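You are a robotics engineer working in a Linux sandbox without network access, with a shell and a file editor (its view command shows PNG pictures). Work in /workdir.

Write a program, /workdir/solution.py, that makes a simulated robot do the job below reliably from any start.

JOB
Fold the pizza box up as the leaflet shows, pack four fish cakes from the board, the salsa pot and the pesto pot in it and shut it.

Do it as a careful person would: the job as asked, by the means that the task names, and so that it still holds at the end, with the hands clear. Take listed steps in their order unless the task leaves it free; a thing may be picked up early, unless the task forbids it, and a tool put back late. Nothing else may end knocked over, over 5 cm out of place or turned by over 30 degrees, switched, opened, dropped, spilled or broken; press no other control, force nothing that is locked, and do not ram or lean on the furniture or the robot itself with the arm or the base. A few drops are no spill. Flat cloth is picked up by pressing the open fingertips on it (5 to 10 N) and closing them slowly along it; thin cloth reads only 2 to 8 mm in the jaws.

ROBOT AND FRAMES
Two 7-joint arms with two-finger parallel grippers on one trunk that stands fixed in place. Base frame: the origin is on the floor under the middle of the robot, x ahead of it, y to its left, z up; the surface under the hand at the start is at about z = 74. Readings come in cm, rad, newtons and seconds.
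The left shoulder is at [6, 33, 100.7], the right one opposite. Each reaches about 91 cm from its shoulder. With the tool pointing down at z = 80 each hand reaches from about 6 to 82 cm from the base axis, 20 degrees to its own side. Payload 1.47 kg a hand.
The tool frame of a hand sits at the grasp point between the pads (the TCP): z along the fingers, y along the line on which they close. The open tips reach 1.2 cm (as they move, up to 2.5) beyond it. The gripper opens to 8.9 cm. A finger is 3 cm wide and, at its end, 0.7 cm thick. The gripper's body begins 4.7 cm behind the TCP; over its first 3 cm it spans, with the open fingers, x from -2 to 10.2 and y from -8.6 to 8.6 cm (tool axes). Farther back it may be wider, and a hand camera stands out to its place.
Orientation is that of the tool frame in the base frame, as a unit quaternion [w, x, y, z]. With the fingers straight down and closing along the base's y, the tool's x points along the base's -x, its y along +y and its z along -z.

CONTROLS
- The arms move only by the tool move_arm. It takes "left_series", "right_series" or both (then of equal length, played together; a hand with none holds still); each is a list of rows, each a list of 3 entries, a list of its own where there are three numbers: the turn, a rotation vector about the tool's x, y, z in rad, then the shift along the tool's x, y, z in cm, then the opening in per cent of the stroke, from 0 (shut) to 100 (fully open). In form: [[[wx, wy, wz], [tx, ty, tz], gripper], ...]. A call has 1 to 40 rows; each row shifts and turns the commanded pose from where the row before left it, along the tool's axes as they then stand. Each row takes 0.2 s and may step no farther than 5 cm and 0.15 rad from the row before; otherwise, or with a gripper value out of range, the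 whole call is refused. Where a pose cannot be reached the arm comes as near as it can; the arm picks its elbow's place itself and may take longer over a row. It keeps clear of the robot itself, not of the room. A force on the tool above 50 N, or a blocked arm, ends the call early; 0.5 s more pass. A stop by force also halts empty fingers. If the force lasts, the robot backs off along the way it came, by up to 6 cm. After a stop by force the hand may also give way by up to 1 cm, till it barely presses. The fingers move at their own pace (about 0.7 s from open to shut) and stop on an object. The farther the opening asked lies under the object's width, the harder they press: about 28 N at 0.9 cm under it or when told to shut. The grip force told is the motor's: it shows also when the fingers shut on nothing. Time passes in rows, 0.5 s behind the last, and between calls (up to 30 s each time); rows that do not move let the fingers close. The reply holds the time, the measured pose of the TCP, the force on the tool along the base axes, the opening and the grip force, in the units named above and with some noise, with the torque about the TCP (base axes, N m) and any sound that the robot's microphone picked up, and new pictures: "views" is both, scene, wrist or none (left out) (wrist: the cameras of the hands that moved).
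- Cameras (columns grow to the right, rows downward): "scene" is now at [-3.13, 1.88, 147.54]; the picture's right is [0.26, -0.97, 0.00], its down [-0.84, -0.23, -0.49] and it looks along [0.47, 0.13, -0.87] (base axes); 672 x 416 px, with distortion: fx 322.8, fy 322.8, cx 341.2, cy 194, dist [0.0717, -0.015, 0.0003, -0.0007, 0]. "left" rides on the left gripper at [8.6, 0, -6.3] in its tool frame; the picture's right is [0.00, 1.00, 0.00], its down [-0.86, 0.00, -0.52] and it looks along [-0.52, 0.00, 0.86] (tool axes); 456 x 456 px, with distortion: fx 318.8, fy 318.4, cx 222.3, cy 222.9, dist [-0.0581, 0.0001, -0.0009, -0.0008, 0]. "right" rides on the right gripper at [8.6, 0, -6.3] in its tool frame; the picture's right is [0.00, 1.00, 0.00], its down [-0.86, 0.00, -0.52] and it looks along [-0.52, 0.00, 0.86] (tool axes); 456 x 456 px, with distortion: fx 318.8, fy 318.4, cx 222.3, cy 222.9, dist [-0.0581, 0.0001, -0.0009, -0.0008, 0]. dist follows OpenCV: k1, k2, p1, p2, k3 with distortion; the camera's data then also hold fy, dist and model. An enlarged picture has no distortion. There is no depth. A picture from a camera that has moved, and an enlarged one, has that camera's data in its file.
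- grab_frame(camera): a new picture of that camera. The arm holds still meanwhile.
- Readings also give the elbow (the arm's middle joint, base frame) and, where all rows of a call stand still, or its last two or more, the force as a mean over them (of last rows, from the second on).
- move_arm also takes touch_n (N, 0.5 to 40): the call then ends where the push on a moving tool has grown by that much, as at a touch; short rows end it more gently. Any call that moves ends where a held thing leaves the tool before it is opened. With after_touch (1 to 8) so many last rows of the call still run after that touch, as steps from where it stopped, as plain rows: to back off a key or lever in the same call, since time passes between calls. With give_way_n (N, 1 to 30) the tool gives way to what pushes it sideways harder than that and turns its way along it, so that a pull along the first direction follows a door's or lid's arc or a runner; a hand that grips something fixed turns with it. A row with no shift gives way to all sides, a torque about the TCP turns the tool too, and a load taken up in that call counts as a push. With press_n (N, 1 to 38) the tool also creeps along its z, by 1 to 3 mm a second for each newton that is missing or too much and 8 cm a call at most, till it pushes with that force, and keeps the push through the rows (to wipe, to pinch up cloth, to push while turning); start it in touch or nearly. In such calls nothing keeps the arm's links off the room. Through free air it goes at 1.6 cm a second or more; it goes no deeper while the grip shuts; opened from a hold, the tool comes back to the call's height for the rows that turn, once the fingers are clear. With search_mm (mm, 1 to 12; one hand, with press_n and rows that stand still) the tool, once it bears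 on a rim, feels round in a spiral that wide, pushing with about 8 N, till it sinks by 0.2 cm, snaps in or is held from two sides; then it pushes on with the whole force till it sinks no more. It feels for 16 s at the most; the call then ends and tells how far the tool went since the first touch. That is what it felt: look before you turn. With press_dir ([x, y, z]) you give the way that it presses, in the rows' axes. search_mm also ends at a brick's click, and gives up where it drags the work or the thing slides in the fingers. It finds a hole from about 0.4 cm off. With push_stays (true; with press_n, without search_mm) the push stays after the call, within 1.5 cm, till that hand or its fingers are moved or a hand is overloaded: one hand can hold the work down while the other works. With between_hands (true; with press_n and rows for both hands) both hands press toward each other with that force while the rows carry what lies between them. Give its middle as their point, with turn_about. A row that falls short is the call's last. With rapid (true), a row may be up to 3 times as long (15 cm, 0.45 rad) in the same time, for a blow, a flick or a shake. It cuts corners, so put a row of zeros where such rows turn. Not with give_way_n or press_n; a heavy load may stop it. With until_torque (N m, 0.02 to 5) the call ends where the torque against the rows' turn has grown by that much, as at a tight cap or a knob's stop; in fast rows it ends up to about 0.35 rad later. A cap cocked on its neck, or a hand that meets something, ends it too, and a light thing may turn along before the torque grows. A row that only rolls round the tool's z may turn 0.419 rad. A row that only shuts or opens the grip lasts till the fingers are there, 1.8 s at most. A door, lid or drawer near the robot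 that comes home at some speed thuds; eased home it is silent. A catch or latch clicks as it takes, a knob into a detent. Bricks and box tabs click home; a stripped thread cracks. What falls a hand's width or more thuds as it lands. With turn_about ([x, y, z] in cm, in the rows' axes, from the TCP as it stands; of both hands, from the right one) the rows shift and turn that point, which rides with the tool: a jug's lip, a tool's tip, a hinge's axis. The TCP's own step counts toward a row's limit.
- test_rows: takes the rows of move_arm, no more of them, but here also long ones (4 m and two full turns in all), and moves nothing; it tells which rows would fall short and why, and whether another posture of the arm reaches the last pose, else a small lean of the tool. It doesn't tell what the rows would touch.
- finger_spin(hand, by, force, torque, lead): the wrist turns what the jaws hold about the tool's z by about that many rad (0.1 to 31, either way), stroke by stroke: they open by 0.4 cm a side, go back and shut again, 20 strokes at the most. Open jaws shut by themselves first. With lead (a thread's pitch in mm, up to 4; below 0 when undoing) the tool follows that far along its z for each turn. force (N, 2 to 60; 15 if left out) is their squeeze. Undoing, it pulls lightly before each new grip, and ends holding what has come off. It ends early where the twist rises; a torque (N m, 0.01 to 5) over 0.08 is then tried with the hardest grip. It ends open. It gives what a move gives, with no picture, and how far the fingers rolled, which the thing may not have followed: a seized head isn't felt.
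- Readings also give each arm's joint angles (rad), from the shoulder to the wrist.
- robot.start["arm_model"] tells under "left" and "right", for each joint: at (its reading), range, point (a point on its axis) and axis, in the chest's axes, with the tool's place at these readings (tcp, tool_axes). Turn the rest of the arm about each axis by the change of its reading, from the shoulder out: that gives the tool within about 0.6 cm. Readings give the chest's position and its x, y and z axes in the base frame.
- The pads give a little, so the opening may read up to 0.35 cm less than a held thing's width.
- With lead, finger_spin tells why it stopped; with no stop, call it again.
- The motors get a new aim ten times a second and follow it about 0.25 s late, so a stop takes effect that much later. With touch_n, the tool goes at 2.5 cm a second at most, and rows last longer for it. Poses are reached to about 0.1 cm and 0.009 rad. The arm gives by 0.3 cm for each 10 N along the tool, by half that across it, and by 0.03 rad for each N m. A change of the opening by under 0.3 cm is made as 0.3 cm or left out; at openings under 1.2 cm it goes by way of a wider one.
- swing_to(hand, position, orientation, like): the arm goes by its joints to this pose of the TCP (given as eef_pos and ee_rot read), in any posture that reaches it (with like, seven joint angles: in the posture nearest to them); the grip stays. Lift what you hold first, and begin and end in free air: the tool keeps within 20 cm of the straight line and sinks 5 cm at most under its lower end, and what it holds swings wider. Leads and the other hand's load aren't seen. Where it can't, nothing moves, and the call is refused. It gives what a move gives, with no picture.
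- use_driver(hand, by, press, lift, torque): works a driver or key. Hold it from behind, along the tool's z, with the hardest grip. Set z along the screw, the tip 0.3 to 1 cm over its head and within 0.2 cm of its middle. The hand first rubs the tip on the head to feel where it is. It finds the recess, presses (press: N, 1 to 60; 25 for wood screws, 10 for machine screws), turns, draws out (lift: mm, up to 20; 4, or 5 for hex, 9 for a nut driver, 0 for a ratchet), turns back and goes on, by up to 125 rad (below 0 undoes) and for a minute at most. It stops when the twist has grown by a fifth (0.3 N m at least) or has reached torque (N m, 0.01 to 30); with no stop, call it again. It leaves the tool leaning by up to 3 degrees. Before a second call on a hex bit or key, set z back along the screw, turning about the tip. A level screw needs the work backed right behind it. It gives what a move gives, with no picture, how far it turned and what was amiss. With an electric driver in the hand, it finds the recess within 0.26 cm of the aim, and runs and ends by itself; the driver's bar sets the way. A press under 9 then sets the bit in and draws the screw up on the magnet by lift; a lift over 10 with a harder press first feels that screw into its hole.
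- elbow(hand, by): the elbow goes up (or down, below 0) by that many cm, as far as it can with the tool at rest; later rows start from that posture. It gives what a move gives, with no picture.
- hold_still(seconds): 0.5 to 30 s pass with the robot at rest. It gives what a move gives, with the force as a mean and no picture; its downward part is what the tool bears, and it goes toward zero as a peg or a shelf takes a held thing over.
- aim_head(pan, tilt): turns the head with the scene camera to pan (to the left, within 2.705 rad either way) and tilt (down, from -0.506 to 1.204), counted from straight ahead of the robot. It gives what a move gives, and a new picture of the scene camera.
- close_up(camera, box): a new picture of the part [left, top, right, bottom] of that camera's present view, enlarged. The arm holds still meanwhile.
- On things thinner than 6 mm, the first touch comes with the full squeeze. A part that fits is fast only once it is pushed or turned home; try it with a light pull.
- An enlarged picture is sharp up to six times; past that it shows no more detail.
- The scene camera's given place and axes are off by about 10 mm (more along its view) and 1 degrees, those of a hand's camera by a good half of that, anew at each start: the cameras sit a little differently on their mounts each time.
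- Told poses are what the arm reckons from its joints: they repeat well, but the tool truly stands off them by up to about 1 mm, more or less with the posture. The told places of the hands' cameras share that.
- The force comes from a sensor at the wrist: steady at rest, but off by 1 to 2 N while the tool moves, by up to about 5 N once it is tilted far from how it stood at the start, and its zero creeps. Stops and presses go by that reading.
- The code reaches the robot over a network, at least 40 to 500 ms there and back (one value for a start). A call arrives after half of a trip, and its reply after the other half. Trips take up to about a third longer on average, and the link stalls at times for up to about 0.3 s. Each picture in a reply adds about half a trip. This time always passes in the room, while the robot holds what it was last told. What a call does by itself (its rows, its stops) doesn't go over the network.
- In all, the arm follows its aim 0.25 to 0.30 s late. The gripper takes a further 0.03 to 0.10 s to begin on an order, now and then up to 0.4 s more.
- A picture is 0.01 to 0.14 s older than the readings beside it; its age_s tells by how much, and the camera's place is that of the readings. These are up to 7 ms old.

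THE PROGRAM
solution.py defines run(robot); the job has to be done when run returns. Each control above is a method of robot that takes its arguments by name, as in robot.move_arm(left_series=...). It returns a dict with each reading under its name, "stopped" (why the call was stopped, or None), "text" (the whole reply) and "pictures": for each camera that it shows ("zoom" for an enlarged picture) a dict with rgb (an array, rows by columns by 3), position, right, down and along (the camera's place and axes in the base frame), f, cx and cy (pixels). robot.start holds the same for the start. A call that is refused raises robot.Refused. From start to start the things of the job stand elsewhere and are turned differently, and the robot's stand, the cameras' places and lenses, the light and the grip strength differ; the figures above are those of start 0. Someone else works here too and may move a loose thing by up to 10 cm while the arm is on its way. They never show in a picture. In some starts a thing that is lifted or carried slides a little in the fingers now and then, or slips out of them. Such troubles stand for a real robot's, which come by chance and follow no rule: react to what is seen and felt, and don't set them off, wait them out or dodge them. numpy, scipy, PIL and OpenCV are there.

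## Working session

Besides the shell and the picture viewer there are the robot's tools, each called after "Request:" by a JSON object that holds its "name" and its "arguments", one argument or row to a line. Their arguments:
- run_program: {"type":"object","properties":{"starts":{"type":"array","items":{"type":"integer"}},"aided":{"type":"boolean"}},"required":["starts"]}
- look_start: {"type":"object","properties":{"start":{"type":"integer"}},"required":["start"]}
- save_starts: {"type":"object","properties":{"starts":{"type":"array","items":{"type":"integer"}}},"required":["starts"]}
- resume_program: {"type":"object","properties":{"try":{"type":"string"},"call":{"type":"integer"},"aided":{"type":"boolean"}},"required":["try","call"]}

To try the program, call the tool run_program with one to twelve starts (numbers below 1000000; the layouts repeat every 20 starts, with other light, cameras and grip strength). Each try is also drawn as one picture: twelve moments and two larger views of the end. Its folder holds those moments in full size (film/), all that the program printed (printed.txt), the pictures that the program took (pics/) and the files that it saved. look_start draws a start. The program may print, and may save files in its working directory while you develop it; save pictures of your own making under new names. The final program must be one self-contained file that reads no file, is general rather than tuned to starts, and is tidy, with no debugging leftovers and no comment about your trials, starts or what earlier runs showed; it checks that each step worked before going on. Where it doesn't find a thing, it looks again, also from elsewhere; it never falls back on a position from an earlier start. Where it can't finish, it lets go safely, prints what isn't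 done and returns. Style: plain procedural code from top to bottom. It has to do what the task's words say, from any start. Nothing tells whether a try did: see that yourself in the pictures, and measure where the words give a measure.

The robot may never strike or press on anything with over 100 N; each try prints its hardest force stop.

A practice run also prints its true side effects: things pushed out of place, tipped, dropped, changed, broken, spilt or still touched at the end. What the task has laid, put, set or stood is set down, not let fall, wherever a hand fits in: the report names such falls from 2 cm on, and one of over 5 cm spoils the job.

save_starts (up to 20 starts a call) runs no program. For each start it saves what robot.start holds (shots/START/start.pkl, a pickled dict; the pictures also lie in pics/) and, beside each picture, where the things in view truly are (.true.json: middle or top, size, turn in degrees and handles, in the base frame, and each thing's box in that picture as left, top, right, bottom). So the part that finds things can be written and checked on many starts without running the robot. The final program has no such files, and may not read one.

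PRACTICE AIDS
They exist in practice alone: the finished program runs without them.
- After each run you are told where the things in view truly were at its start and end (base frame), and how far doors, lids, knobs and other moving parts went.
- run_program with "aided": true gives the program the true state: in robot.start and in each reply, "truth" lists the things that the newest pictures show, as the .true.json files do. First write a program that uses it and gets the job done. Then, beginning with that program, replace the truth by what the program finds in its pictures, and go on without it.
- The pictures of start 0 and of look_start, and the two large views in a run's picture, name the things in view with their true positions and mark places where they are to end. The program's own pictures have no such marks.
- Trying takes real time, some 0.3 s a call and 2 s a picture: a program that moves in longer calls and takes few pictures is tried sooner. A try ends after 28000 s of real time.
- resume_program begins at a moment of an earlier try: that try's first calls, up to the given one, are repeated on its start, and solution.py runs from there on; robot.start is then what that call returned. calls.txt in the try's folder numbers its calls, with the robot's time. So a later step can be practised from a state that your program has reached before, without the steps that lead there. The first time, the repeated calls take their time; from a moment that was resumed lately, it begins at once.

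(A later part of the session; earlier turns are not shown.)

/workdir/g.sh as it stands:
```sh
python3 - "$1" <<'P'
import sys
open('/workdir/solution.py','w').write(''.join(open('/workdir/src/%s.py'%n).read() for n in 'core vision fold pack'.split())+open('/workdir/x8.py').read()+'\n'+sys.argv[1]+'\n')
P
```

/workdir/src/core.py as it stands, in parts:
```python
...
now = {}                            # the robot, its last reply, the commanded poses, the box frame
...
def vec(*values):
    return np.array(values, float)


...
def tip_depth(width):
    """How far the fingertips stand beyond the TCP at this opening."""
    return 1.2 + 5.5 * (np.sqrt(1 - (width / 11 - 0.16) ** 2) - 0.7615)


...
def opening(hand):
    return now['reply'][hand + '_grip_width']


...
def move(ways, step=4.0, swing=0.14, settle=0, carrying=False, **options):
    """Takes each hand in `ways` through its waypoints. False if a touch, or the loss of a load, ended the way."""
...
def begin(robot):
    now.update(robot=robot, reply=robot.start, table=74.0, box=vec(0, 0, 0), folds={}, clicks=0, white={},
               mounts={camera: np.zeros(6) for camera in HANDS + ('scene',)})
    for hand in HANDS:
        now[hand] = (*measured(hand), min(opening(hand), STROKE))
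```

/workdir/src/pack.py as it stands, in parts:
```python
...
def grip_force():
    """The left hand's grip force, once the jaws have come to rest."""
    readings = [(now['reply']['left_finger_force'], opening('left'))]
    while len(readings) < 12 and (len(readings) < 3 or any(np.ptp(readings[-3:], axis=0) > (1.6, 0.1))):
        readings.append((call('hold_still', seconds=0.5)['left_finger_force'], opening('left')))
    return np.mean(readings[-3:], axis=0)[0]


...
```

Request:
{"name": "resume_program", "arguments": {
  "try": "102_start45",
  "call": 344
}}

```text
start 45: the program ran to its end; ended at 1191 s after 233 calls; force stops 0; side effects: none; picture: runs/114_start45/film.png
truly, at the start (base frame, cm): pizza box middle [42.5, -14.2, 74.1], turned 156.0 degrees; fish cake middle [48.5, 26.5, 76.2], turned -11.0 degrees; pizza box inside top [42.4, -14.3, 74.3], turned 156.0 degrees; fish cake middle [51.4, 18.4, 76.2], turned -111.0 degrees; fish cake middle [59.3, 21.2, 76.2], turned -161.0 degrees; fish cake middle [56.4, 29.3, 76.2], turned -61.0 degrees; salsa pot middle [53.4, 37.8, 76.5], turned 19.0 degrees; pesto pot middle [45.5, 35.0, 76.5], turned 39.0 degrees; board middle [52.4, 28.1, 74.6], turned 19.0 degrees; pizza box right front ear middle [36.4, 1.9, 74.1], turned to -0.0 degrees (shut 90.0, open 0.0); pizza box front wall middle [47.4, -3.1, 74.1], turned to -0.0 degrees (shut 90.0, open 0.0); pizza box wall top middle [48.5, -0.6, 74.1], turned to -0.0 degrees (shut 90.0, open 0.0); pizza box right side middle [31.5, -9.3, 74.1], turned to 0.0 degrees (shut 90.0, open 0.0); pizza box inner wall middle [49.6, 1.8, 74.1], turned to 0.0 degrees (shut 90.0, open 0.0); pizza box left front ear middle [58.5,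 -7.9, 74.1], turned to -0.0 degrees (shut 90.0, open 0.0); pizza box right back ear middle [26.6, -20.3, 74.1], turned to 0.0 degrees (shut 90.0, open 0.0)
truly, at the end (base frame, cm): pizza box middle [42.9, -4.0, 74.1], turned 180.0 degrees; fish cake middle [46.6, -9.7, 75.3], turned -111.0 degrees; pizza box inside top [42.9, -4.2, 74.3], turned 180.0 degrees; fish cake middle [39.1, -9.8, 75.3], turned -160.0 degrees; fish cake middle [46.5, -4.5, 75.3], turned -10.0 degrees; fish cake middle [56.4, 29.7, 76.2], turned -62.0 degrees; salsa pot middle [53.4, 37.8, 76.5], turned 19.0 degrees; pesto pot middle [45.5, 35.0, 76.5], turned 39.0 degrees; board middle [52.4, 28.1, 74.6], turned 19.0 degrees; pizza box lid flap middle [42.7, -32.1, 89.9], turned to 56.4 degrees (shut 90.0, open 0.0); pizza box left lid wing middle [51.9, -24.1, 84.2], turned to 90.1 degrees (shut 90.0, open 0.0); pizza box lid middle [42.7, -24.9, 82.5], turned to -0.5 degrees (shut 90.0, open 0.0); pizza box right lid wing middle [33.8, -24.0, 84.2], turned to 96.3 degrees (shut 90.0, open 0.0); pizza box front wall middle [42.9, 5.7, 76.6], turned to 89.5 degrees (shut 90.0, open 0.0); pizza box wall top middle [42.9, 5.3, 79.0], turned to 81.1 degrees (shut 90.0, open 0.0); pizza box inner wall middle [42.9, 4.9, 76.7], turned to 97.9 degrees (shut 90.0, open 0.0)
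truly, parts that move: pizza box right front ear turns from 90 (shut) to 0 (open) degrees: -0 at the start, -0 to -0 on the way, -0 at the end; pizza box front wall turns from 90 (shut) to 0 (open) degrees: -0 at the start, -0 to 89.5 on the way, 89.5 at the end; pizza box wall top turns from 90 (shut) to 0 (open) degrees: -0 at the start, -0 to 81.1 on the way, 81.1 at the end; pizza box right side turns from 90 (shut) to 0 (open) degrees: 0 at the start, 0 to 0 on the way, 0 at the end; pizza box inner wall turns from 90 (shut) to 0 (open) degrees: 0 at the start, 0 to 97.9 on the way, 97.9 at the end; pizza box left front ear turns from 90 (shut) to 0 (open) degrees: -0 at the start, -0 to -0 on the way, -0 at the end; pizza box right back ear turns from 90 (shut) to 0 (open) degrees: 0 at the start, 0 to 0 on the way, 0 at the end; pizza box lid flap turns from 90 (shut) to 0 (open) degrees: 56.4 at the start, 56.4 to 56.4 on the way, 56.4 at the end
5s 4.48/2.2 2.1 1.3 1.8 4.48 | 5s 4.52/1.5 1.6 1.3 1.7 4.52 | 4s 4.48/1.6 2.3 1.6 1.9 4.48 | 5s 4.52/1.4 2.1 1.6 1.6 4.52 | 4s 4.32/3.0 2.3 3.0 2.7 4.32 | 7s 4.52/1.1 1.4 1.1 1.0 4.52 | 4s 4.48/1.6 1.6 1.6 1.4 4.48 | 4s 4.40/2.3 1.9 1.8 1.7 4.40 | 5s 4.40/2.2 2.1 1.9 2.1 4.40 | 5s 4.40/2.5 2.2 1.4 1.6 4.40 | 5s 4.48/1.4 1.2 1.0 0.8 4.48 | 5s 4.48/1.1 1.0 1.3 1.5 4.48 | 5s 4.48/1.4 1.2 1.4 1.2 4.48 | 5s 4.52/1.5 1.2 1.3 0.9 4.52 | 4s 4.48/1.5 1.3 1.5 2.0 4.48 | 6s 4.48/2.3 1.4 1.3 1.7 4.48 | 6s 4.48/1.4 0.9! 1.1 2.3 4.48 | 4s 4.40/2.2 2.5 1.4 2.4 4.40 | 5s 4.52/1.3 1.4 1.7 1.6 4.52 | 4s 4.48/1.7 1.9 1.6 1.6 4.48 | 6s 4.48/1.6 1.3 1.4 1.8 4.48 | 6s 4.52/1.2 1.0 1.7 1.8 4.52 | 6s 4.48/1.2 1.9 1.2 1.4 4.48 | 5s 4.52/1.4 1.4 1.9 1.3 4.52 | 4s 4.48/1.7 1.7 1.5 1.9 4.48 | 6s 4.48/1.5 1.7 1.5 1.8 4.48 | 4s 4.40/2.4 2.4 2.7 1.8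 4.40 | 4s 4.32/2.8 2.4 3.5 3.0 4.32 | 4s 4.40/2.2 1.9 2.0 1.4 4.40 | 4s 4.40/1.9 1.8 1.9 2.3 4.40 |
```

Request:
{"name": "resume_program", "arguments": {
  "try": "100_start24",
  "call": 279
}}

```text
start 24: the program ran to its end; ended at 1096 s after 224 calls; force stops 0; side effects: none; picture: runs/115_start24/film.png
truly, at the start (base frame, cm): pizza box middle [50.4, -31.0, 74.1], turned -177.0 degrees; fish cake middle [55.0, 1.9, 76.2], turned -167.0 degrees; pizza box inside top [50.4, -31.2, 74.3], turned -177.0 degrees; fish cake middle [61.7, -3.2, 76.2], turned 143.0 degrees; fish cake middle [60.2, 8.7, 76.2], turned -67.0 degrees; fish cake middle [66.9, 3.6, 76.2], turned -117.0 degrees; salsa pot middle [72.4, 10.8, 76.5], turned -37.0 degrees; pesto pot middle [65.7, 15.8, 76.5], turned -17.0 degrees; pizza box right side middle [38.3, -31.7, 74.1], turned to 0.0 degrees (shut 90.0, open 0.0); pizza box front wall middle [49.7, -18.9, 74.1], turned to -0.0 degrees (shut 90.0, open 0.0); pizza box back wall middle [51.0, -43.1, 74.1], turned to -0.0 degrees (shut 90.0, open 0.0); pizza box right front ear middle [37.7, -19.4, 74.1], turned to -0.0 degrees (shut 90.0, open 0.0); pizza box wall top middle [49.6, -16.2, 74.1], turned to -0.0 degrees (shut 90.0, open 0.0); pizza box right back ear middle [39.0, -43.7, 74.1], turned to 0.0 degrees (shut 90.0, open 0.0); pizza box left side middle [62.4, -30.3, 74.1], turned to 0.0 degrees (shut 90.0, open 0.0); pizza box inner wall middle [49.4, -13.5, 74.1], turned to 0.0 degrees (shut 90.0, open 0.0)
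truly, at the end (base frame, cm): pizza box middle [50.7, -20.9, 74.1], turned 179.0 degrees; fish cake middle [61.8, -2.4, 76.2], turned 140.0 degrees; pizza box inside top [50.7, -21.1, 74.3], turned 179.0 degrees; fish cake middle [55.0, 1.9, 76.2], turned -167.0 degrees; fish cake middle [60.2, 8.7, 76.2], turned -67.0 degrees; fish cake middle [67.0, 3.6, 76.2], turned -117.0 degrees; salsa pot middle [72.4, 10.8, 76.5], turned -37.0 degrees; pesto pot middle [65.7, 15.8, 76.5], turned -17.0 degrees; board middle [63.7, 6.3, 74.6], turned -37.0 degrees; pizza box left front ear middle [57.5, -11.6, 76.6], turned to 89.6 degrees (shut 90.0, open 0.0); pizza box lid flap middle [50.4, -49.0, 89.9], turned to 58.8 degrees (shut 90.0, open 0.0); pizza box front wall middle [50.7, -11.2, 76.6], turned to 89.5 degrees (shut 90.0, open 0.0); pizza box wall top middle [50.7, -11.6, 79.0], turned to 81.8 degrees (shut 90.0, open 0.0); pizza box inner wall middle [50.7, -11.9, 76.7], turned to 97.2 degrees (shut 90.0, open 0.0); pizza box left lid wing middle [59.7, -41.0, 84.2], turned to 90.4 degrees (shut 90.0, open 0.0); pizza box left side middle [60.3, -21.0, 76.6], turned to 89.3 degrees (shut 90.0, open 0.0)
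truly, parts that move: pizza box right side turns from 90 (shut) to 0 (open) degrees: 0 at the start, 0 to 144.1 on the way, 91.5 at the end; pizza box front wall turns from 90 (shut) to 0 (open) degrees: -0 at the start, -0.1 to 90.8 on the way, 89.5 at the end; pizza box back wall turns from 90 (shut) to 0 (open) degrees: -0 at the start, -0.2 to 37.7 on the way, 37 at the end; pizza box right front ear turns from 90 (shut) to 0 (open) degrees: -0 at the start, -22 to 152 on the way, 89.6 at the end; pizza box wall top turns from 90 (shut) to 0 (open) degrees: -0 at the start, -0 to 98.2 on the way, 81.8 at the end; pizza box right back ear turns from 90 (shut) to 0 (open) degrees: 0 at the start, -21.9 to 157.4 on the way, 90 at the end; pizza box left side turns from 90 (shut) to 0 (open) degrees: 0 at the start, 0 to 146.8 on the way, 89.3 at the end; pizza box inner wall turns from 90 (shut) to 0 (open) degrees: 0 at the start, -3.2 to 108.8 on the way, 97.2 at the end
4s 4.52/1.5 1.5 2.1 1.9 4.52 | 4s 4.52/2.0 1.9 1.3 1.4 4.52 | 4s 4.49/1.9 2.0 2.0 1.8 4.49 | 8s 4.52/1.8 1.2 1.6 1.3 4.52 | 4s 4.52/1.9 2.0 1.7 1.6 4.52 | 6s 4.56/1.4 1.4 1.8 1.9 4.52 | 4s 4.52/2.2 1.9 1.7 2.1 4.52 | 6s 4.56/1.4 1.2! 1.8 1.3 4.56 | 4s 4.52/1.5 1.7 1.7 1.8 4.52 | 4s 4.52/2.0 1.5 1.7 1.4 4.52 | 8s 4.52/1.7 1.7 1.5 1.3 4.52 | 4s 4.52/2.1 1.7 1.8 1.9 4.52 | 7s 4.52/1.6 1.5 1.8 1.9 4.52 | 4s 4.52/2.1 1.7 2.0 1.7 4.52 | 7s 4.49/2.3 1.9 1.9 2.1 4.49 | 4s 4.56/1.7 1.9 1.1 1.5 4.56 | 4s 4.56/1.8 1.6 1.6 1.9 4.56 | 4s 4.52/1.9 1.6 2.0 2.6 4.52 | 4s 4.52/2.2 2.3 1.7 1.9 4.52 | 4s 4.52/1.9 2.4 1.9 1.8 4.52 | 4s 4.52/2.0 2.5 2.1 1.7 4.52 | 4s 4.52/2.1 2.4 2.4 1.7 4.52 | 4s 4.52/2.3 2.3 2.3 1.7 4.52 | 4s 4.52/2.2 2.2 1.6 2.4 4.52 | 4s 4.52/2.6 2.0 1.8 2.4 4.52 | 4s 4.56/2.0 2.1 1.7 2.5 4.56 | 4s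 4.52/2.1 2.1 1.6 2.5 4.52 | 4s 4.52/2.4 1.7! 2.0 1.2 4.52 | 6s 4.52/2.1 1.9 1.7 2.0 4.52 | 6s 4.56/1.6 2.1 1.4 1.3 4.56 |
```

```bash
cd /workdir && cat > x8.py <<'E'
def run(robot):
    begin(robot)
    now['left'] = (*now['left'][:2], 5.4)
    p0, axes, _ = now['left']
    def pose(w, z=0, y=0): return p0 - axes[:, 2] * (tip_depth(w) - tip_depth(5.4)) + vec(0, y, z), axes, w
    for k in range(N):
        t = now['reply']['time']
        move({'left': [pose(W)]}, settle=3)
        g = grip_force(); w = opening('left'); t = now['reply']['time'] - t
        out = ''
        for way in ([pose(W, 2.6)] + [pose(W, 2.6, 0.3), pose(W, 3.6, -0.3)] * 10, [pose(W, 0.8), pose(W, 0.3), pose(W, 0)]):
            while not move({'left': way}, step=2, settle=2, carrying=True):
                out += ' !%s %.2f/%.1f' % (now['reply']['stopped'][15:17], opening('left'), now['reply']['left_finger_force'])
                out += ' then %.1f' % grip_force()
            if now['reply']['left_finger_force'] < 0.6: out += ' LOST'
        print('%.0fs %.2f/%.1f%s |' % (t, w, g, out), end=' ')
        move({'left': [pose(5.4)]}, settle=2)
E
sh g.sh "N, W = 50, 4.45"; grep -n -A8 'def grip_force' src/pack.py
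```

```text
95:def grip_force():
96-    """The left hand's grip force, once the jaws have come to rest."""
97-    readings = [(now['reply']['left_finger_force'], opening('left'))]
98-    while len(readings) < 12 and (len(readings) < 3 or any(np.ptp(readings[-3:], axis=0) > (1.6, 0.1))):
99-        readings.append((call('hold_still', seconds=0.5)['left_finger_force'], opening('left')))
100-    return np.mean(readings[-3:], axis=0)[0]
101-
102-
103-def take(kind, pose, foot, wide):
```

Request:
{"name": "resume_program", "arguments": {
  "try": "100_start24",
  "call": 279
}}

```text
start 24: the program ran to its end; ended at 1265 s after 326 calls; force stops 0; side effects: none; picture: runs/116_start24/film.png
truly, at the start (base frame, cm): pizza box middle [50.4, -31.0, 74.1], turned -177.0 degrees; fish cake middle [55.0, 1.9, 76.2], turned -167.0 degrees; pizza box inside top [50.4, -31.2, 74.3], turned -177.0 degrees; fish cake middle [61.7, -3.2, 76.2], turned 143.0 degrees; fish cake middle [60.2, 8.7, 76.2], turned -67.0 degrees; fish cake middle [66.9, 3.6, 76.2], turned -117.0 degrees; salsa pot middle [72.4, 10.8, 76.5], turned -37.0 degrees; pesto pot middle [65.7, 15.8, 76.5], turned -17.0 degrees; pizza box right side middle [38.3, -31.7, 74.1], turned to 0.0 degrees (shut 90.0, open 0.0); pizza box front wall middle [49.7, -18.9, 74.1], turned to -0.0 degrees (shut 90.0, open 0.0); pizza box back wall middle [51.0, -43.1, 74.1], turned to -0.0 degrees (shut 90.0, open 0.0); pizza box right front ear middle [37.7, -19.4, 74.1], turned to -0.0 degrees (shut 90.0, open 0.0); pizza box wall top middle [49.6, -16.2, 74.1], turned to -0.0 degrees (shut 90.0, open 0.0); pizza box right back ear middle [39.0, -43.7, 74.1], turned to 0.0 degrees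 (shut 90.0, open 0.0); pizza box left side middle [62.4, -30.3, 74.1], turned to 0.0 degrees (shut 90.0, open 0.0); pizza box inner wall middle [49.4, -13.5, 74.1], turned to 0.0 degrees (shut 90.0, open 0.0)
truly, at the end (base frame, cm): pizza box middle [50.7, -20.9, 74.1], turned 179.0 degrees; fish cake middle [61.8, -2.3, 76.2], turned 137.0 degrees; pizza box inside top [50.7, -21.1, 74.3], turned 179.0 degrees; fish cake middle [55.0, 1.9, 76.2], turned -167.0 degrees; fish cake middle [60.2, 8.7, 76.2], turned -67.0 degrees; fish cake middle [66.9, 3.6, 76.2], turned -117.0 degrees; salsa pot middle [72.4, 10.8, 76.5], turned -37.0 degrees; pesto pot middle [65.7, 15.8, 76.5], turned -17.0 degrees; board middle [63.7, 6.3, 74.6], turned -37.0 degrees; pizza box left front ear middle [57.5, -11.6, 76.6], turned to 89.6 degrees (shut 90.0, open 0.0); pizza box lid flap middle [50.4, -49.0, 89.9], turned to 58.8 degrees (shut 90.0, open 0.0); pizza box front wall middle [50.7, -11.2, 76.6], turned to 89.5 degrees (shut 90.0, open 0.0); pizza box wall top middle [50.7, -11.6, 79.0], turned to 81.8 degrees (shut 90.0, open 0.0); pizza box left lid wing middle [59.7, -41.0, 84.2], turned to 90.4 degrees (shut 90.0, open 0.0); pizza box left side middle [60.3, -21.0, 76.6], turned to 89.3 degrees (shut 90.0, open 0.0); pizza box lid middle [50.5, -41.8, 82.5], turned to -0.5 degrees (shut 90.0, open 0.0)
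truly, parts that move: pizza box right side turns from 90 (shut) to 0 (open) degrees: 0 at the start, 0 to 0 on the way, 0 at the end; pizza box front wall turns from 90 (shut) to 0 (open) degrees: -0 at the start, -0 to 89.5 on the way, 89.5 at the end; pizza box back wall turns from 90 (shut) to 0 (open) degrees: -0 at the start, -0 to -0 on the way, -0 at the end; pizza box right front ear turns from 90 (shut) to 0 (open) degrees: -0 at the start, -0 to -0 on the way, -0 at the end; pizza box wall top turns from 90 (shut) to 0 (open) degrees: -0 at the start, -0 to 81.8 on the way, 81.8 at the end; pizza box right back ear turns from 90 (shut) to 0 (open) degrees: 0 at the start, 0 to 0 on the way, 0 at the end; pizza box left side turns from 90 (shut) to 0 (open) degrees: 0 at the start, 0 to 89.3 on the way, 89.3 at the end; pizza box inner wall turns from 90 (shut) to 0 (open) degrees: 0 at the start, 0 to 0 on the way, 0 at the end
4s 4.52/1.5 | 6s 4.52/1.2 | 4s 4.49/2.0 | 9s 4.56/1.5 !1  4.52/1.3 then 1.4 | 4s 4.52/1.4 | 5s 4.52/2.0 !20 4.45/0.0 then 0.0 LOST | 4s 4.52/1.6 | 4s 4.52/2.0 | 5s 4.52/1.6 !4  4.52/1.2 then 1.1 | 4s 4.52/1.8 | 4s 4.49/1.8 | 5s 4.52/1.9 | 4s 4.52/1.7 | 4s 4.56/2.0 | 4s 4.52/1.5 | 4s 4.52/1.9 | 4s 4.56/1.6 | 4s 4.52/1.9 | 4s 4.52/1.7 !6  4.52/2.2 then 2.1 | 4s 4.52/1.8 !5  4.52/0.9 then 1.4 | 4s 4.52/1.9 | 4s 4.52/2.1 | 5s 4.56/1.8 | 4s 4.52/2.2 | 4s 4.52/1.9 | 4s 4.52/2.3 | 4s 4.52/1.6 | 4s 4.52/1.7 | 4s 4.52/2.0 | 4s 4.52/2.3 | 6s 4.56/2.2 | 4s 4.52/2.2 | 4s 4.52/2.2 | 5s 4.52/1.9 !24 4.56/0.1 then 0.1 LOST | 5s 4.56/1.9 | 4s 4.52/1.7 | 4s 4.52/1.9 | 4s 4.52/2.1 | 5s 4.56/1.9 | 4s 4.56/2.1 | 4s 4.52/2.0 | 4s 4.52/1.9 | 6s 4.52/2.2 | 4s 4.56/2.0 | 4s 4.56/1.6 | 4s 4.52/2.1 | 4s 4.52/1.8 | 4s 4.52/2.1 | 4s 4.56/2.0 | 4s 4.52/1.8 |
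```

```bash
cd /workdir && ls && wc -l src/*.py && cat src/core.py
```

```text
__pycache__
armdist.py
att.py
b.sh
base.py
build.py
c.sh
chat.py
col.py
e1.py
fake.py
g.sh
grip.py
hold4.py
ikfit.py
kin.py
lay.py
lib.py
mont.py
off.py
old
ov.py
pics
r.sh
reach.py
runs
s4.sh
shots
solution.py
src
st.sh
start0
sum.py
swv.py
t1.py
t_ear.py
v4.py
vt.py
vt2.py
vt3.py
x.py
x1.py
x2.py
x3.py
x4.py
x5.py
x6.py
x7.py
x8.py
  308 src/core.py
  127 src/dev.py
  350 src/fold.py
  133 src/lid.py
   37 src/main.py
  199 src/pack.py
  324 src/vision.py
 1478 total
"""Folds a pizza box with two arms, packs four fish cakes and two pots in it and shuts it. Lengths are in cm."""
import contextlib
import re

import cv2
import numpy as np
from scipy.optimize import least_squares
from scipy.spatial.transform import Rotation

HANDS = ('left', 'right')
STROKE = 8.89                       # the jaws' full opening
FINGER = 3.2                        # a finger's width
SHOULDER = {'left': (6.0, 33.0), 'right': (6.0, -33.0)}
HAND_CAMERA = (8.6, 0.0, -6.3)      # in the tool frame
CHEST = 100.7                       # the shoulders' height
GIVE = np.array([0.05, 0.05, 0.035])   # cm by which an arm yields to each newton
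OWN = {'left': 1, 'right': -1}      # the side (in y) on which each arm stands

# The box frame has its origin on the table under the middle of the box's floor,
# Y toward the front wall (the robot's left) and X toward the far side wall.
HALF = 9.65                         # middle of the floor to the creases round it
WALL = 4.85                         # height of a wall
CARD = 0.3
BOARD = 1.2                         # the board's thickness
CAKE = 'fish cake'
CONTENTS = [CAKE] * 4 + ['salsa pot', 'pesto pot']

now = {}                            # the robot, its last reply, the commanded poses, the box frame


class Trouble(Exception):
    """A step did not work, and trying again has not helped."""


class OutOfReach(Trouble):
    """An arm fell well short of a pose."""


class Blocked(Trouble):
    """An arm was stopped by what it pushed on."""


# ---------------------------------------------------------------- frames and poses

def vec(*values):
    return np.array(values, float)


def turn(axis, degrees):
    return Rotation.from_euler(axis, degrees, degrees=True).as_matrix()


def cos(degrees):
    return np.cos(np.radians(degrees))


def sin(degrees):
    return np.sin(np.radians(degrees))


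def wrap(degrees, period=360):
    return (degrees + period / 2) % period - period / 2


def set_box(x, y, yaw):
    now['box'] = vec(x, y, yaw)


def to_world(points, box=None):
    x, y, yaw = now['box'] if box is None else box
    return np.asarray(points, float) @ turn('z', yaw).T + vec(x, y, now['table'])


def to_box(points, box=None):
    x, y, yaw = now['box'] if box is None else box
    return (np.asarray(points, float) - vec(x, y, now['table'])) @ turn('z', yaw)


def tool(camera, lean_x=0, lean_y=0):
    """Fingers down, the hand camera toward the bearing `camera`, the wrist leaning toward +X and +Y."""
    return turn('y', lean_x) @ turn('x', -lean_y) @ turn('z', camera) @ np.diag([1.0, -1.0, -1.0])


def facing(hand, lean_x=0, lean=0):
    """Jaws across the box, the camera toward the lid, the wrist leaning toward the arm's own side."""
    return tool(-90, lean_x, lean * OWN[hand])


def tip_depth(width):
    """How far the fingertips stand beyond the TCP at this opening."""
    return 1.2 + 5.5 * (np.sqrt(1 - (width / 11 - 0.16) ** 2) - 0.7615)


def tip_offset(axes, width, finger):
    """Tool coordinates of the lowest point of the pad that lies toward `finger` (None: between the pads)."""
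    side = 0 if finger is None else np.sign(axes[:, 1] @ np.asarray(finger, float))
    return vec(0, side * width / 2, tip_depth(width))


def at(point, axes, width=0.0, finger=None, rear=0, box=None):
    """The waypoint that puts the end of a pad at `point`; all given in the box frame.

    With `rear` the wrist leans back from the camera by that angle, and a corner of the pad takes its end's place."""
    offset = tip_offset(axes, width, finger)
    axes = turn('z', (now['box'] if box is None else box)[2]) @ axes
    leant = axes @ turn('y', rear)
    return to_world(point, box) - FINGER / 2 * sin(rear) * axes[:, 2] - leant @ offset, leant, width


def least_rear(hand, *waypoints, least=0, reach=62.5):
    """The least `rear` that keeps the wrist within `reach` of the shoulder at these waypoints."""
    def stretch(position, axes):
        arm = vec(*SHOULDER[hand], CHEST) - position + 24.7 * axes[:, 2]
        return np.hypot(np.linalg.norm(np.cross(arm, axes[:, 2])) - 7.6, arm @ axes[:, 2])

    for rear in range(least, 45, 3):
        if all(stretch(position, axes @ turn('y', rear)) < reach for position, axes, _ in waypoints):
            return rear
    return 45


def other(hand):
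    return 'left' if hand == 'right' else 'right'


def measured(hand):
    w, x, y, z = now['reply'][hand + '_ee_rot']
    return np.array(now['reply'][hand + '_eef_pos'], float), Rotation.from_quat([x, y, z, w]).as_matrix()


def opening(hand):
    return now['reply'][hand + '_grip_width']


def tip(hand):
    """The point between the ends of the pads, in the box frame."""
    position, axes = measured(hand)
    return to_box(position + axes[:, 2] * tip_depth(min(opening(hand), STROKE)))


def beyond(hand, waypoint):
    """How far a hand stands from a waypoint, along the box's axes."""
    return to_box(measured(hand)[0]) - to_box(waypoint[0])


def force(hand):
    """The force on a hand, along the box's axes."""
    reply = now['reply']
    return turn('z', -now['box'][2]) @ np.array(reply.get(hand + '_mean force', reply[hand + '_contact_force']))


def shifted(hand, by, width=None):
    """The commanded pose of a hand, shifted along the box's axes."""
    position, axes, held = now[hand]
    return position + turn('z', now['box'][2]) @ np.asarray(by, float), axes, held if width is None else width


# ---------------------------------------------------------------- moving the arms

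def call(control, **arguments):
    reply = getattr(now['robot'], control)(**arguments)
    if 'left_eef_pos' in reply:
        now['reply'] = reply
    now['clicks'] += sum(line.count('click') for line in reply['text'].splitlines() if line.startswith('heard'))
    return reply


def take_measured(hand):
    now[hand] = (*measured(hand), now[hand][2])


def stations(start, waypoints, step, swing):
    """The poses, one for each row, that lead from `start` through the waypoints."""
    poses = []
    for (position, axes, width), (new_position, new_axes, new_width) in zip([start] + waypoints, waypoints):
        rotation = Rotation.from_matrix(axes.T @ new_axes).as_rotvec()
        shift = new_position - position
        count = int(np.ceil(max(1, np.linalg.norm(shift) / step, np.linalg.norm(rotation) / swing) - 1e-6))
        poses += [(position + shift * t, axes @ Rotation.from_rotvec(rotation * t).as_matrix(),
                   width + (new_width - width) * t) for t in np.arange(1, count + 1) / count]
    return poses


def rows_of(start, poses):
    return [[Rotation.from_matrix(axes.T @ new_axes).as_rotvec().tolist(),
             (axes.T @ (new_position - position)).tolist(), float(np.clip(width / STROKE * 100, 0, 100))]
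            for (position, axes, _), (new_position, new_axes, width) in zip([start] + poses, poses)]


def move(ways, step=4.0, swing=0.14, settle=0, carrying=False, **options):
    """Takes each hand in `ways` through its waypoints. False if a touch, or the loss of a load, ended the way."""
    jolts = 0
    for _ in range(30):
        if not ways:
            return True
        poses = {hand: stations(now[hand], way, step, swing) for hand, way in ways.items()}
        count = max(len(series) for series in poses.values()) + settle
        poses = {hand: series + series[-1:] * (count - len(series)) for hand, series in poses.items()}
        done, settle = min(count, 40), 0
        reply = call('move_arm', **{hand + '_series': rows_of(now[hand], series[:done])
                                    for hand, series in poses.items()}, **options)
        for hand, series in poses.items():
            now[hand] = series[done - 1]
        short = re.search(r'\(row (\d+): ([^;]*); short by ([\d.]+) cm', reply['text'])
        if reply['stopped']:
            still = {hand: now[hand] for hand in HANDS if hand not in ways}
            for hand in HANDS:
                take_measured(hand)
            jolted = jolts < 2 and any(f'({hand} hand)' in reply['stopped'] for hand in still)
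            slipped, jolts = 'left the tool' in reply['stopped'], jolts + jolted
            if not (slipped or jolted or 'touch_n' in options):
                raise Blocked(reply['stopped'])
            # A stop also takes the push out of a hand that stood still.
            move({hand: [pose] for hand, pose in still.items() if np.linalg.norm(pose[0] - now[hand][0]) > 0.3},
                 step=0.5, settle=1)
            if carrying or not (slipped or jolted):
                return False
            row = re.search(r'row (\d+)', reply['stopped'])
            done = min(int(row.group(1)) if row else done, count - 1)
        elif short:
            done = int(short.group(1))
            for hand, series in poses.items():
                now[hand] = series[done - 1]
                if hand + ' hand out of reach' in reply['text']:
                    take_measured(hand)
            if float(short.group(3)) > 1.2:
                raise OutOfReach(short.group(2))
        ways = {hand: series[done:] for hand, series in poses.items() if done < count}
    raise Blocked('a move was stopped again and again')


def bear(wanted, within=2.5, tries=5):
    """Shifts hands that touch something until the force on each is as wanted (None: any, along that axis)."""
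    gain, before = dict.fromkeys(wanted, 1.0), {}
    for attempt in range(tries + 1):
        excess = {hand: np.nan_to_num(force(hand) - np.array(newtons, float)) for hand, newtons in wanted.items()}
        if all(np.linalg.norm(newtons) < within for newtons in excess.values()):
            return True
        for hand, last in before.items():
            if np.linalg.norm(last) > within:
                gain[hand] = np.clip(gain[hand] / max(1 - excess[hand] @ last / (last @ last), 0.3), 0.7, 1.8)
        if attempt == tries:
            break
        before, poses = excess, {hand: [now[hand]] for hand in HANDS}
        try:
            move({hand: [shifted(hand, excess[hand] * GIVE * gain[hand])] for hand in wanted}, step=0.5, settle=2)
        except Blocked:
            move(poses, step=0.5, settle=2)
            break
    return False


def travel(goals, again=True, **options):
    """Takes the hands straight to their goals together, each wrist rolling the way that its joint allows."""
    def bearing(vector):
        return np.degrees(np.arctan2(vector[1], vector[0]))

    def lean_and_roll(axes):
        axis = np.cross((0, 0, -1), axes[:, 2])
        lean = axis / max(np.linalg.norm(axis), 1e-9) * np.arccos(np.clip(-axes[2, 2], -1, 1))
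        return lean, bearing(Rotation.from_rotvec(-lean).apply(axes[:, 0]))

    plans, count = {}, 1
    for hand, (position, axes, _) in goals.items():
        (lean, roll), (new_lean, new_roll) = lean_and_roll(now[hand][1]), lean_and_roll(axes)
        swept = wrap(bearing(position[:2] - SHOULDER[hand]) - bearing(now[hand][0][:2] - SHOULDER[hand]))
        joint = OWN[hand] * np.degrees(now['reply'][hand + '_joint angles'][6])
        by = wrap(joint + new_roll - roll - swept) - joint + swept
        plans[hand] = lean, new_lean, roll, by
        turned = np.radians(abs(by)) + np.linalg.norm(new_lean - lean)
        count = max(count, int(turned / 0.145) + 1, int(np.linalg.norm(position - now[hand][0]) / 4.5) + 1)
    ways = {hand: [(now[hand][0] + (goals[hand][0] - now[hand][0]) * t,
                    Rotation.from_rotvec(lean + (new_lean - lean) * t).as_matrix() @ tool(roll + by * t),
                    goals[hand][2]) for t in np.arange(1, count + 1) / count]
            for hand, (lean, new_lean, roll, by) in plans.items()}
    try:
        move(ways, step=4.9, swing=0.149, **options)
    except OutOfReach:
        if not again:
            raise
        for hand in goals:
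            unwind(hand)
        travel(goals, False, **options)


def unwind(hand, out=0.0):
    """Gives an arm whose hand is in free air a plain posture, with the elbow up or by `out` rad to the outside."""
    position, axes, _ = now[hand]
    joints, arm = now['reply'][hand + '_joint angles'], position[:2] - SHOULDER[hand]
    like = [-OWN[hand] * np.arctan2(arm[1], arm[0]) - out, 0.3 + out / 2, out, joints[3], 0, 1.2, joints[6]]
    if abs(joints[2] - out) > 0.35:
        with contextlib.suppress(now['robot'].Refused):
            call('swing_to', hand=hand, position=position.tolist(), like=[float(angle) for angle in like],
                 orientation=np.roll(Rotation.from_matrix(axes).as_quat(), 1).tolist())


def rise(height, *hands):
    """Takes the hands straight up until their fingertips are at least `height` over the table."""
    ways = {hand: [shifted(hand, (0, 0, height - tip(hand)[2]))] for hand in hands if tip(hand)[2] < height - 0.5}
    move(ways, step=4.9)


def begin(robot):
    now.update(robot=robot, reply=robot.start, table=74.0, box=vec(0, 0, 0), folds={}, clicks=0, white={},
               mounts={camera: np.zeros(6) for camera in HANDS + ('scene',)})
    for hand in HANDS:
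        now[hand] = (*measured(hand), min(opening(hand), STROKE))
```

```bash
cd /workdir && cat src/pack.py
```

```text
# ---------------------------------------------------------------- packing

RADIUS = 2.5                        # of a fish cake or a pot
ACROSS = -90                        # the camera's bearing with the jaws across the box
SLOTS = [vec(x, y) for y in (-5.65, -0.3, 5.05) for x in (3.7, -3.7)]
SPARE_SLOTS = [vec(x, y) for y in np.arange(-6, 5.6, 0.5) for x in (3.7, -3.7, 2.4, -2.4, 1.2, -1.2, 0)]


def box_spot(place):
    """A place (x, y in the base frame) as a spot (X, Y in the box frame)."""
    return to_box((*place, 0))[:2]


def near(spot, other_spot):
    return np.linalg.norm(spot - other_spot) < RADIUS + 0.1


def item_pose(spot, height, width, rear, camera=ACROSS):
    """The left hand round an item whose foot is `height` over the table at `spot` in the box frame."""
    return at((*spot, height + 0.35), tool(camera), width, rear=rear)


def items_below(place, height):
    """The items that the left hand's camera sees from straight above `place`, with the fingertips at `height`."""
    position, axes, width = item_pose(box_spot(place), height, 6.6, 21)
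    position[:2] += place - (position + axes @ HAND_CAMERA)[:2]
    travel({'left': (position, axes, width)}, settle=2)
    return find_items(snap('left'), place, height + 5)


def look_down(kind, place):
    """Where the item near `place` is (None if it is gone), seen from close by, and its neighbours' spots."""
    for attempt in range(3):
        items = items_below(place, 6)
        found = min((item[1] for item in items if item[0] == kind),
                    key=lambda seen: np.linalg.norm(seen - place), default=None)
        if found is None:
            break
        if np.linalg.norm(found - place) < 1.3:
            return found, [box_spot(item[1]) for item in items if item[1] is not found]
        place = found
    return None, []


def follow_box():
    """Looks whether the box has been moved. If not, its place is kept, so that the slots stay evenly spaced."""
    before = now['box']
    look()
    if np.linalg.norm((now['box'] - before) * (1, 1, 0.15)) < 0.9:
        now['box'] = before


def stand_back():
    travel({'left': at((0, 42, 22), facing('left', 0, 18), 6.6)})
    unwind('left')


def all_items():
    """The items in and round the box and on the board, seen from the head and, if some are missing, from a hand."""
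    corners = np.concatenate([to_world(slabs({})[0])[:, :2], now['board']])
    view = enlarged(np.column_stack([corners, np.full(len(corners), now['table'])]), 11)
    items = find_items(view, (corners.min(axis=0) + corners.max(axis=0)) / 2, 44)
    for middle in (now['board'].mean(axis=0), to_world((0, 14, 0))[:2], now['box'][:2]):
        for kind, place, area in items_below(middle, 18) if len(items) < len(CONTENTS) else ():
            missing = sum(item[0] == kind for item in items) < CONTENTS.count(kind)
            if missing and all(np.linalg.norm(place - item[1]) > 1.5 * RADIUS for item in items):
                items.append((kind, place, area))
    return items


def room_at(spot, others):
    """The gap that an item at `spot`, and the fingers beside it, keep from the other items."""
    apart = np.abs(np.reshape(others, (-1, 2)) - spot)
    to_fingers = np.linalg.norm(np.maximum(apart - (4.2, FINGER / 2), 0), axis=1) - RADIUS
    return np.minimum(np.linalg.norm(apart, axis=1) - 2 * RADIUS, to_fingers).min(initial=9)


def room_for_fingers(spot, foot, width, camera, others):
    """The gap that the open fingers round an item keep from the other items, the tray's walls and the board's edge."""
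    def outline(back, out):
        points = [(x, side * (width / 2 + y), 0)
                  for x in (-FINGER / 2 - back, 0, FINGER / 2) for y in (0, out) for side in (1, -1)]
        return (*spot, 0) + points @ turn('z', camera).T

    pads, links = outline(0.4, 1.3), outline(1.2, 2.8)
    gaps = [np.linalg.norm(pads[:, :2] - other_spot, axis=1).min() - RADIUS for other_spot in others]
    gaps.append(min(np.sign(np.abs(spot).max() - HALF) * (np.abs(links).max(axis=1) - HALF)))
    if foot < BOARD:
        gaps.append(gap_to(now['board'], to_world(pads)) - 0.4)
    return min(gaps)


def grip_force():
    """The left hand's grip force, once the jaws have come to rest."""
    readings = [(now['reply']['left_finger_force'], opening('left'))]
    while len(readings) < 12 and (len(readings) < 3 or any(np.ptp(readings[-3:], axis=0) > (1.6, 0.1))):
        readings.append((call('hold_still', seconds=0.5)['left_finger_force'], opening('left')))
    return np.mean(readings[-3:], axis=0)[0]


def take(kind, pose, foot, wide):
    """Comes down round an item and grips it, a fish cake with about 5 N. False if nothing is held."""
    travel({'left': pose(6, wide)})
    move({'left': [pose(foot + 3.2, wide)]})
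    if move({'left': [pose(foot, wide)]}, step=0.5, touch_n=4):
        move({'left': [pose(foot, 5.4)]})
        for width in (4.1, 3.7) if kind == CAKE else (4.8, 4.45):
            move({'left': [pose(foot, width)]}, settle=3)
            if grip_force() > 2.6:
                return True
    return False


def carry(goal, heights, rear):
    """Carries the held item to `goal` at its `heights` in the tray, over the wall and outside. False if it was lost."""
    for attempt in range(8):
        start, width = tip('left')[:2], now['left'][2]
        line = np.linspace(start, goal, int(np.linalg.norm(goal - start) / 1.2) + 2)
        outward = np.maximum(np.abs(line[:, 0]), line[:, 1])
        way = list(zip(line, np.interp(outward, (4.2, 5.4, 14.5, 18), np.repeat(heights, (1, 2, 1)))))
        way += [(goal, height) for height in (1.1, 0.6, CARD)]
        poses = [item_pose(spot, height, width, rear) for spot, height in way]
        if move({'left': poses}, step=2, settle=2, carrying=True):
            return now['reply']['left_finger_force'] > 1
        if grip_force() < 1:
            break
    return False


def pack_item(kind, place, later, taken, failed):
    """Takes an item to a free slot and notes that in `taken`, or a grip that fails in `failed`. True if it worked."""
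    place, neighbours = look_down(kind, place)
    if place is None:
        return False
    spot, off_board, others = box_spot(place), gap_to(now['board'], [place]), []
    for seen in taken + neighbours + later:
        if not any(near(seen, known) for known in others + [spot]):
            others.append(seen)
    inside = np.abs(spot).max() < HALF
    foot, wide = (CARD, 5.9) if inside else (BOARD if off_board < 2 else 0, 6.6)

    def merit(bearing):
        tries = sum(near(spot, before) and abs(bearing - used) < 25 for before, used in failed)
        return min(room_for_fingers(spot, foot, wide, bearing, others), 0.5) - 1.5 * tries

    camera = max(sorted(range(-120, 60, 15), key=lambda bearing: abs(bearing - ACROSS)), key=merit)
    slot = next((slot for slot in SLOTS + SPARE_SLOTS if room_at(slot, others) > 0.3), None)
    if inside and (slot is None or merit(camera) < 0 or np.linalg.norm(slot - spot) < 0.3):
        taken.append(spot)
        return True
    if slot is None:
        raise Trouble(f'there is no room for the {kind}')
    rear = least_rear('left', item_pose(spot, 6, 5, 0, camera), item_pose(slot, 6, 5, 0), least=0 if inside else 15)
    held = take(kind, lambda height, width: item_pose(spot, height, width, rear, camera), foot, wide)
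    if held:
        follow_box()
        spot = tip('left')[:2]
        if camera != ACROSS or 0 < off_board < 2:
            heights, bearings = (5, 7, 7), np.linspace(camera, ACROSS, 12)
            move({'left': [item_pose(spot, 7, now['left'][2], rear, bearing) for bearing in bearings]}, step=2)
        elif all(room_at(point, others) > 0.25 for point in np.linspace(spot, slot, 30)):
            heights = 1.5, 6, BOARD + 0.9
        else:
            heights = 3.6, 6, BOARD + 3.3
        held = carry(slot, heights, rear)
    else:
        failed.append((spot, camera))
    move({'left': [shifted('left', (0, 0, 0), max(5.6, now['left'][2]))]}, settle=2)
    rise(7, 'left')
    if held:
        taken.append(slot)
    return held


def pack():
    """Packs what lies outside, and looks again, until all six items are seen in the box."""
    def order(item):
        """What lies in the box comes first, then the nearest things; what could not be gripped comes last."""
        spot = box_spot(item[1])
        return np.abs(spot).max() > HALF, sum(near(spot, before) for before, _ in failed), np.linalg.norm(spot)

    stand_back()
    look()
    taken, failed = [], []
    for attempt in range(14):
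        items = sorted(all_items(), key=order)
        waiting = [(kind, place) for kind, place, _ in items if not any(near(box_spot(place), spot) for spot in taken)]
        if len(items) == len(CONTENTS):
            taken = [spot for spot in taken if any(near(box_spot(place), spot) for _, place, _ in items)]
            if not waiting:
                return
        for number, (kind, place) in enumerate(waiting, 1):
            if not pack_item(kind, place, [box_spot(later) for _, later in waiting[number:]], taken, failed):
                break
        stand_back()
        follow_box()
    raise Trouble('not everything is in the box')
```

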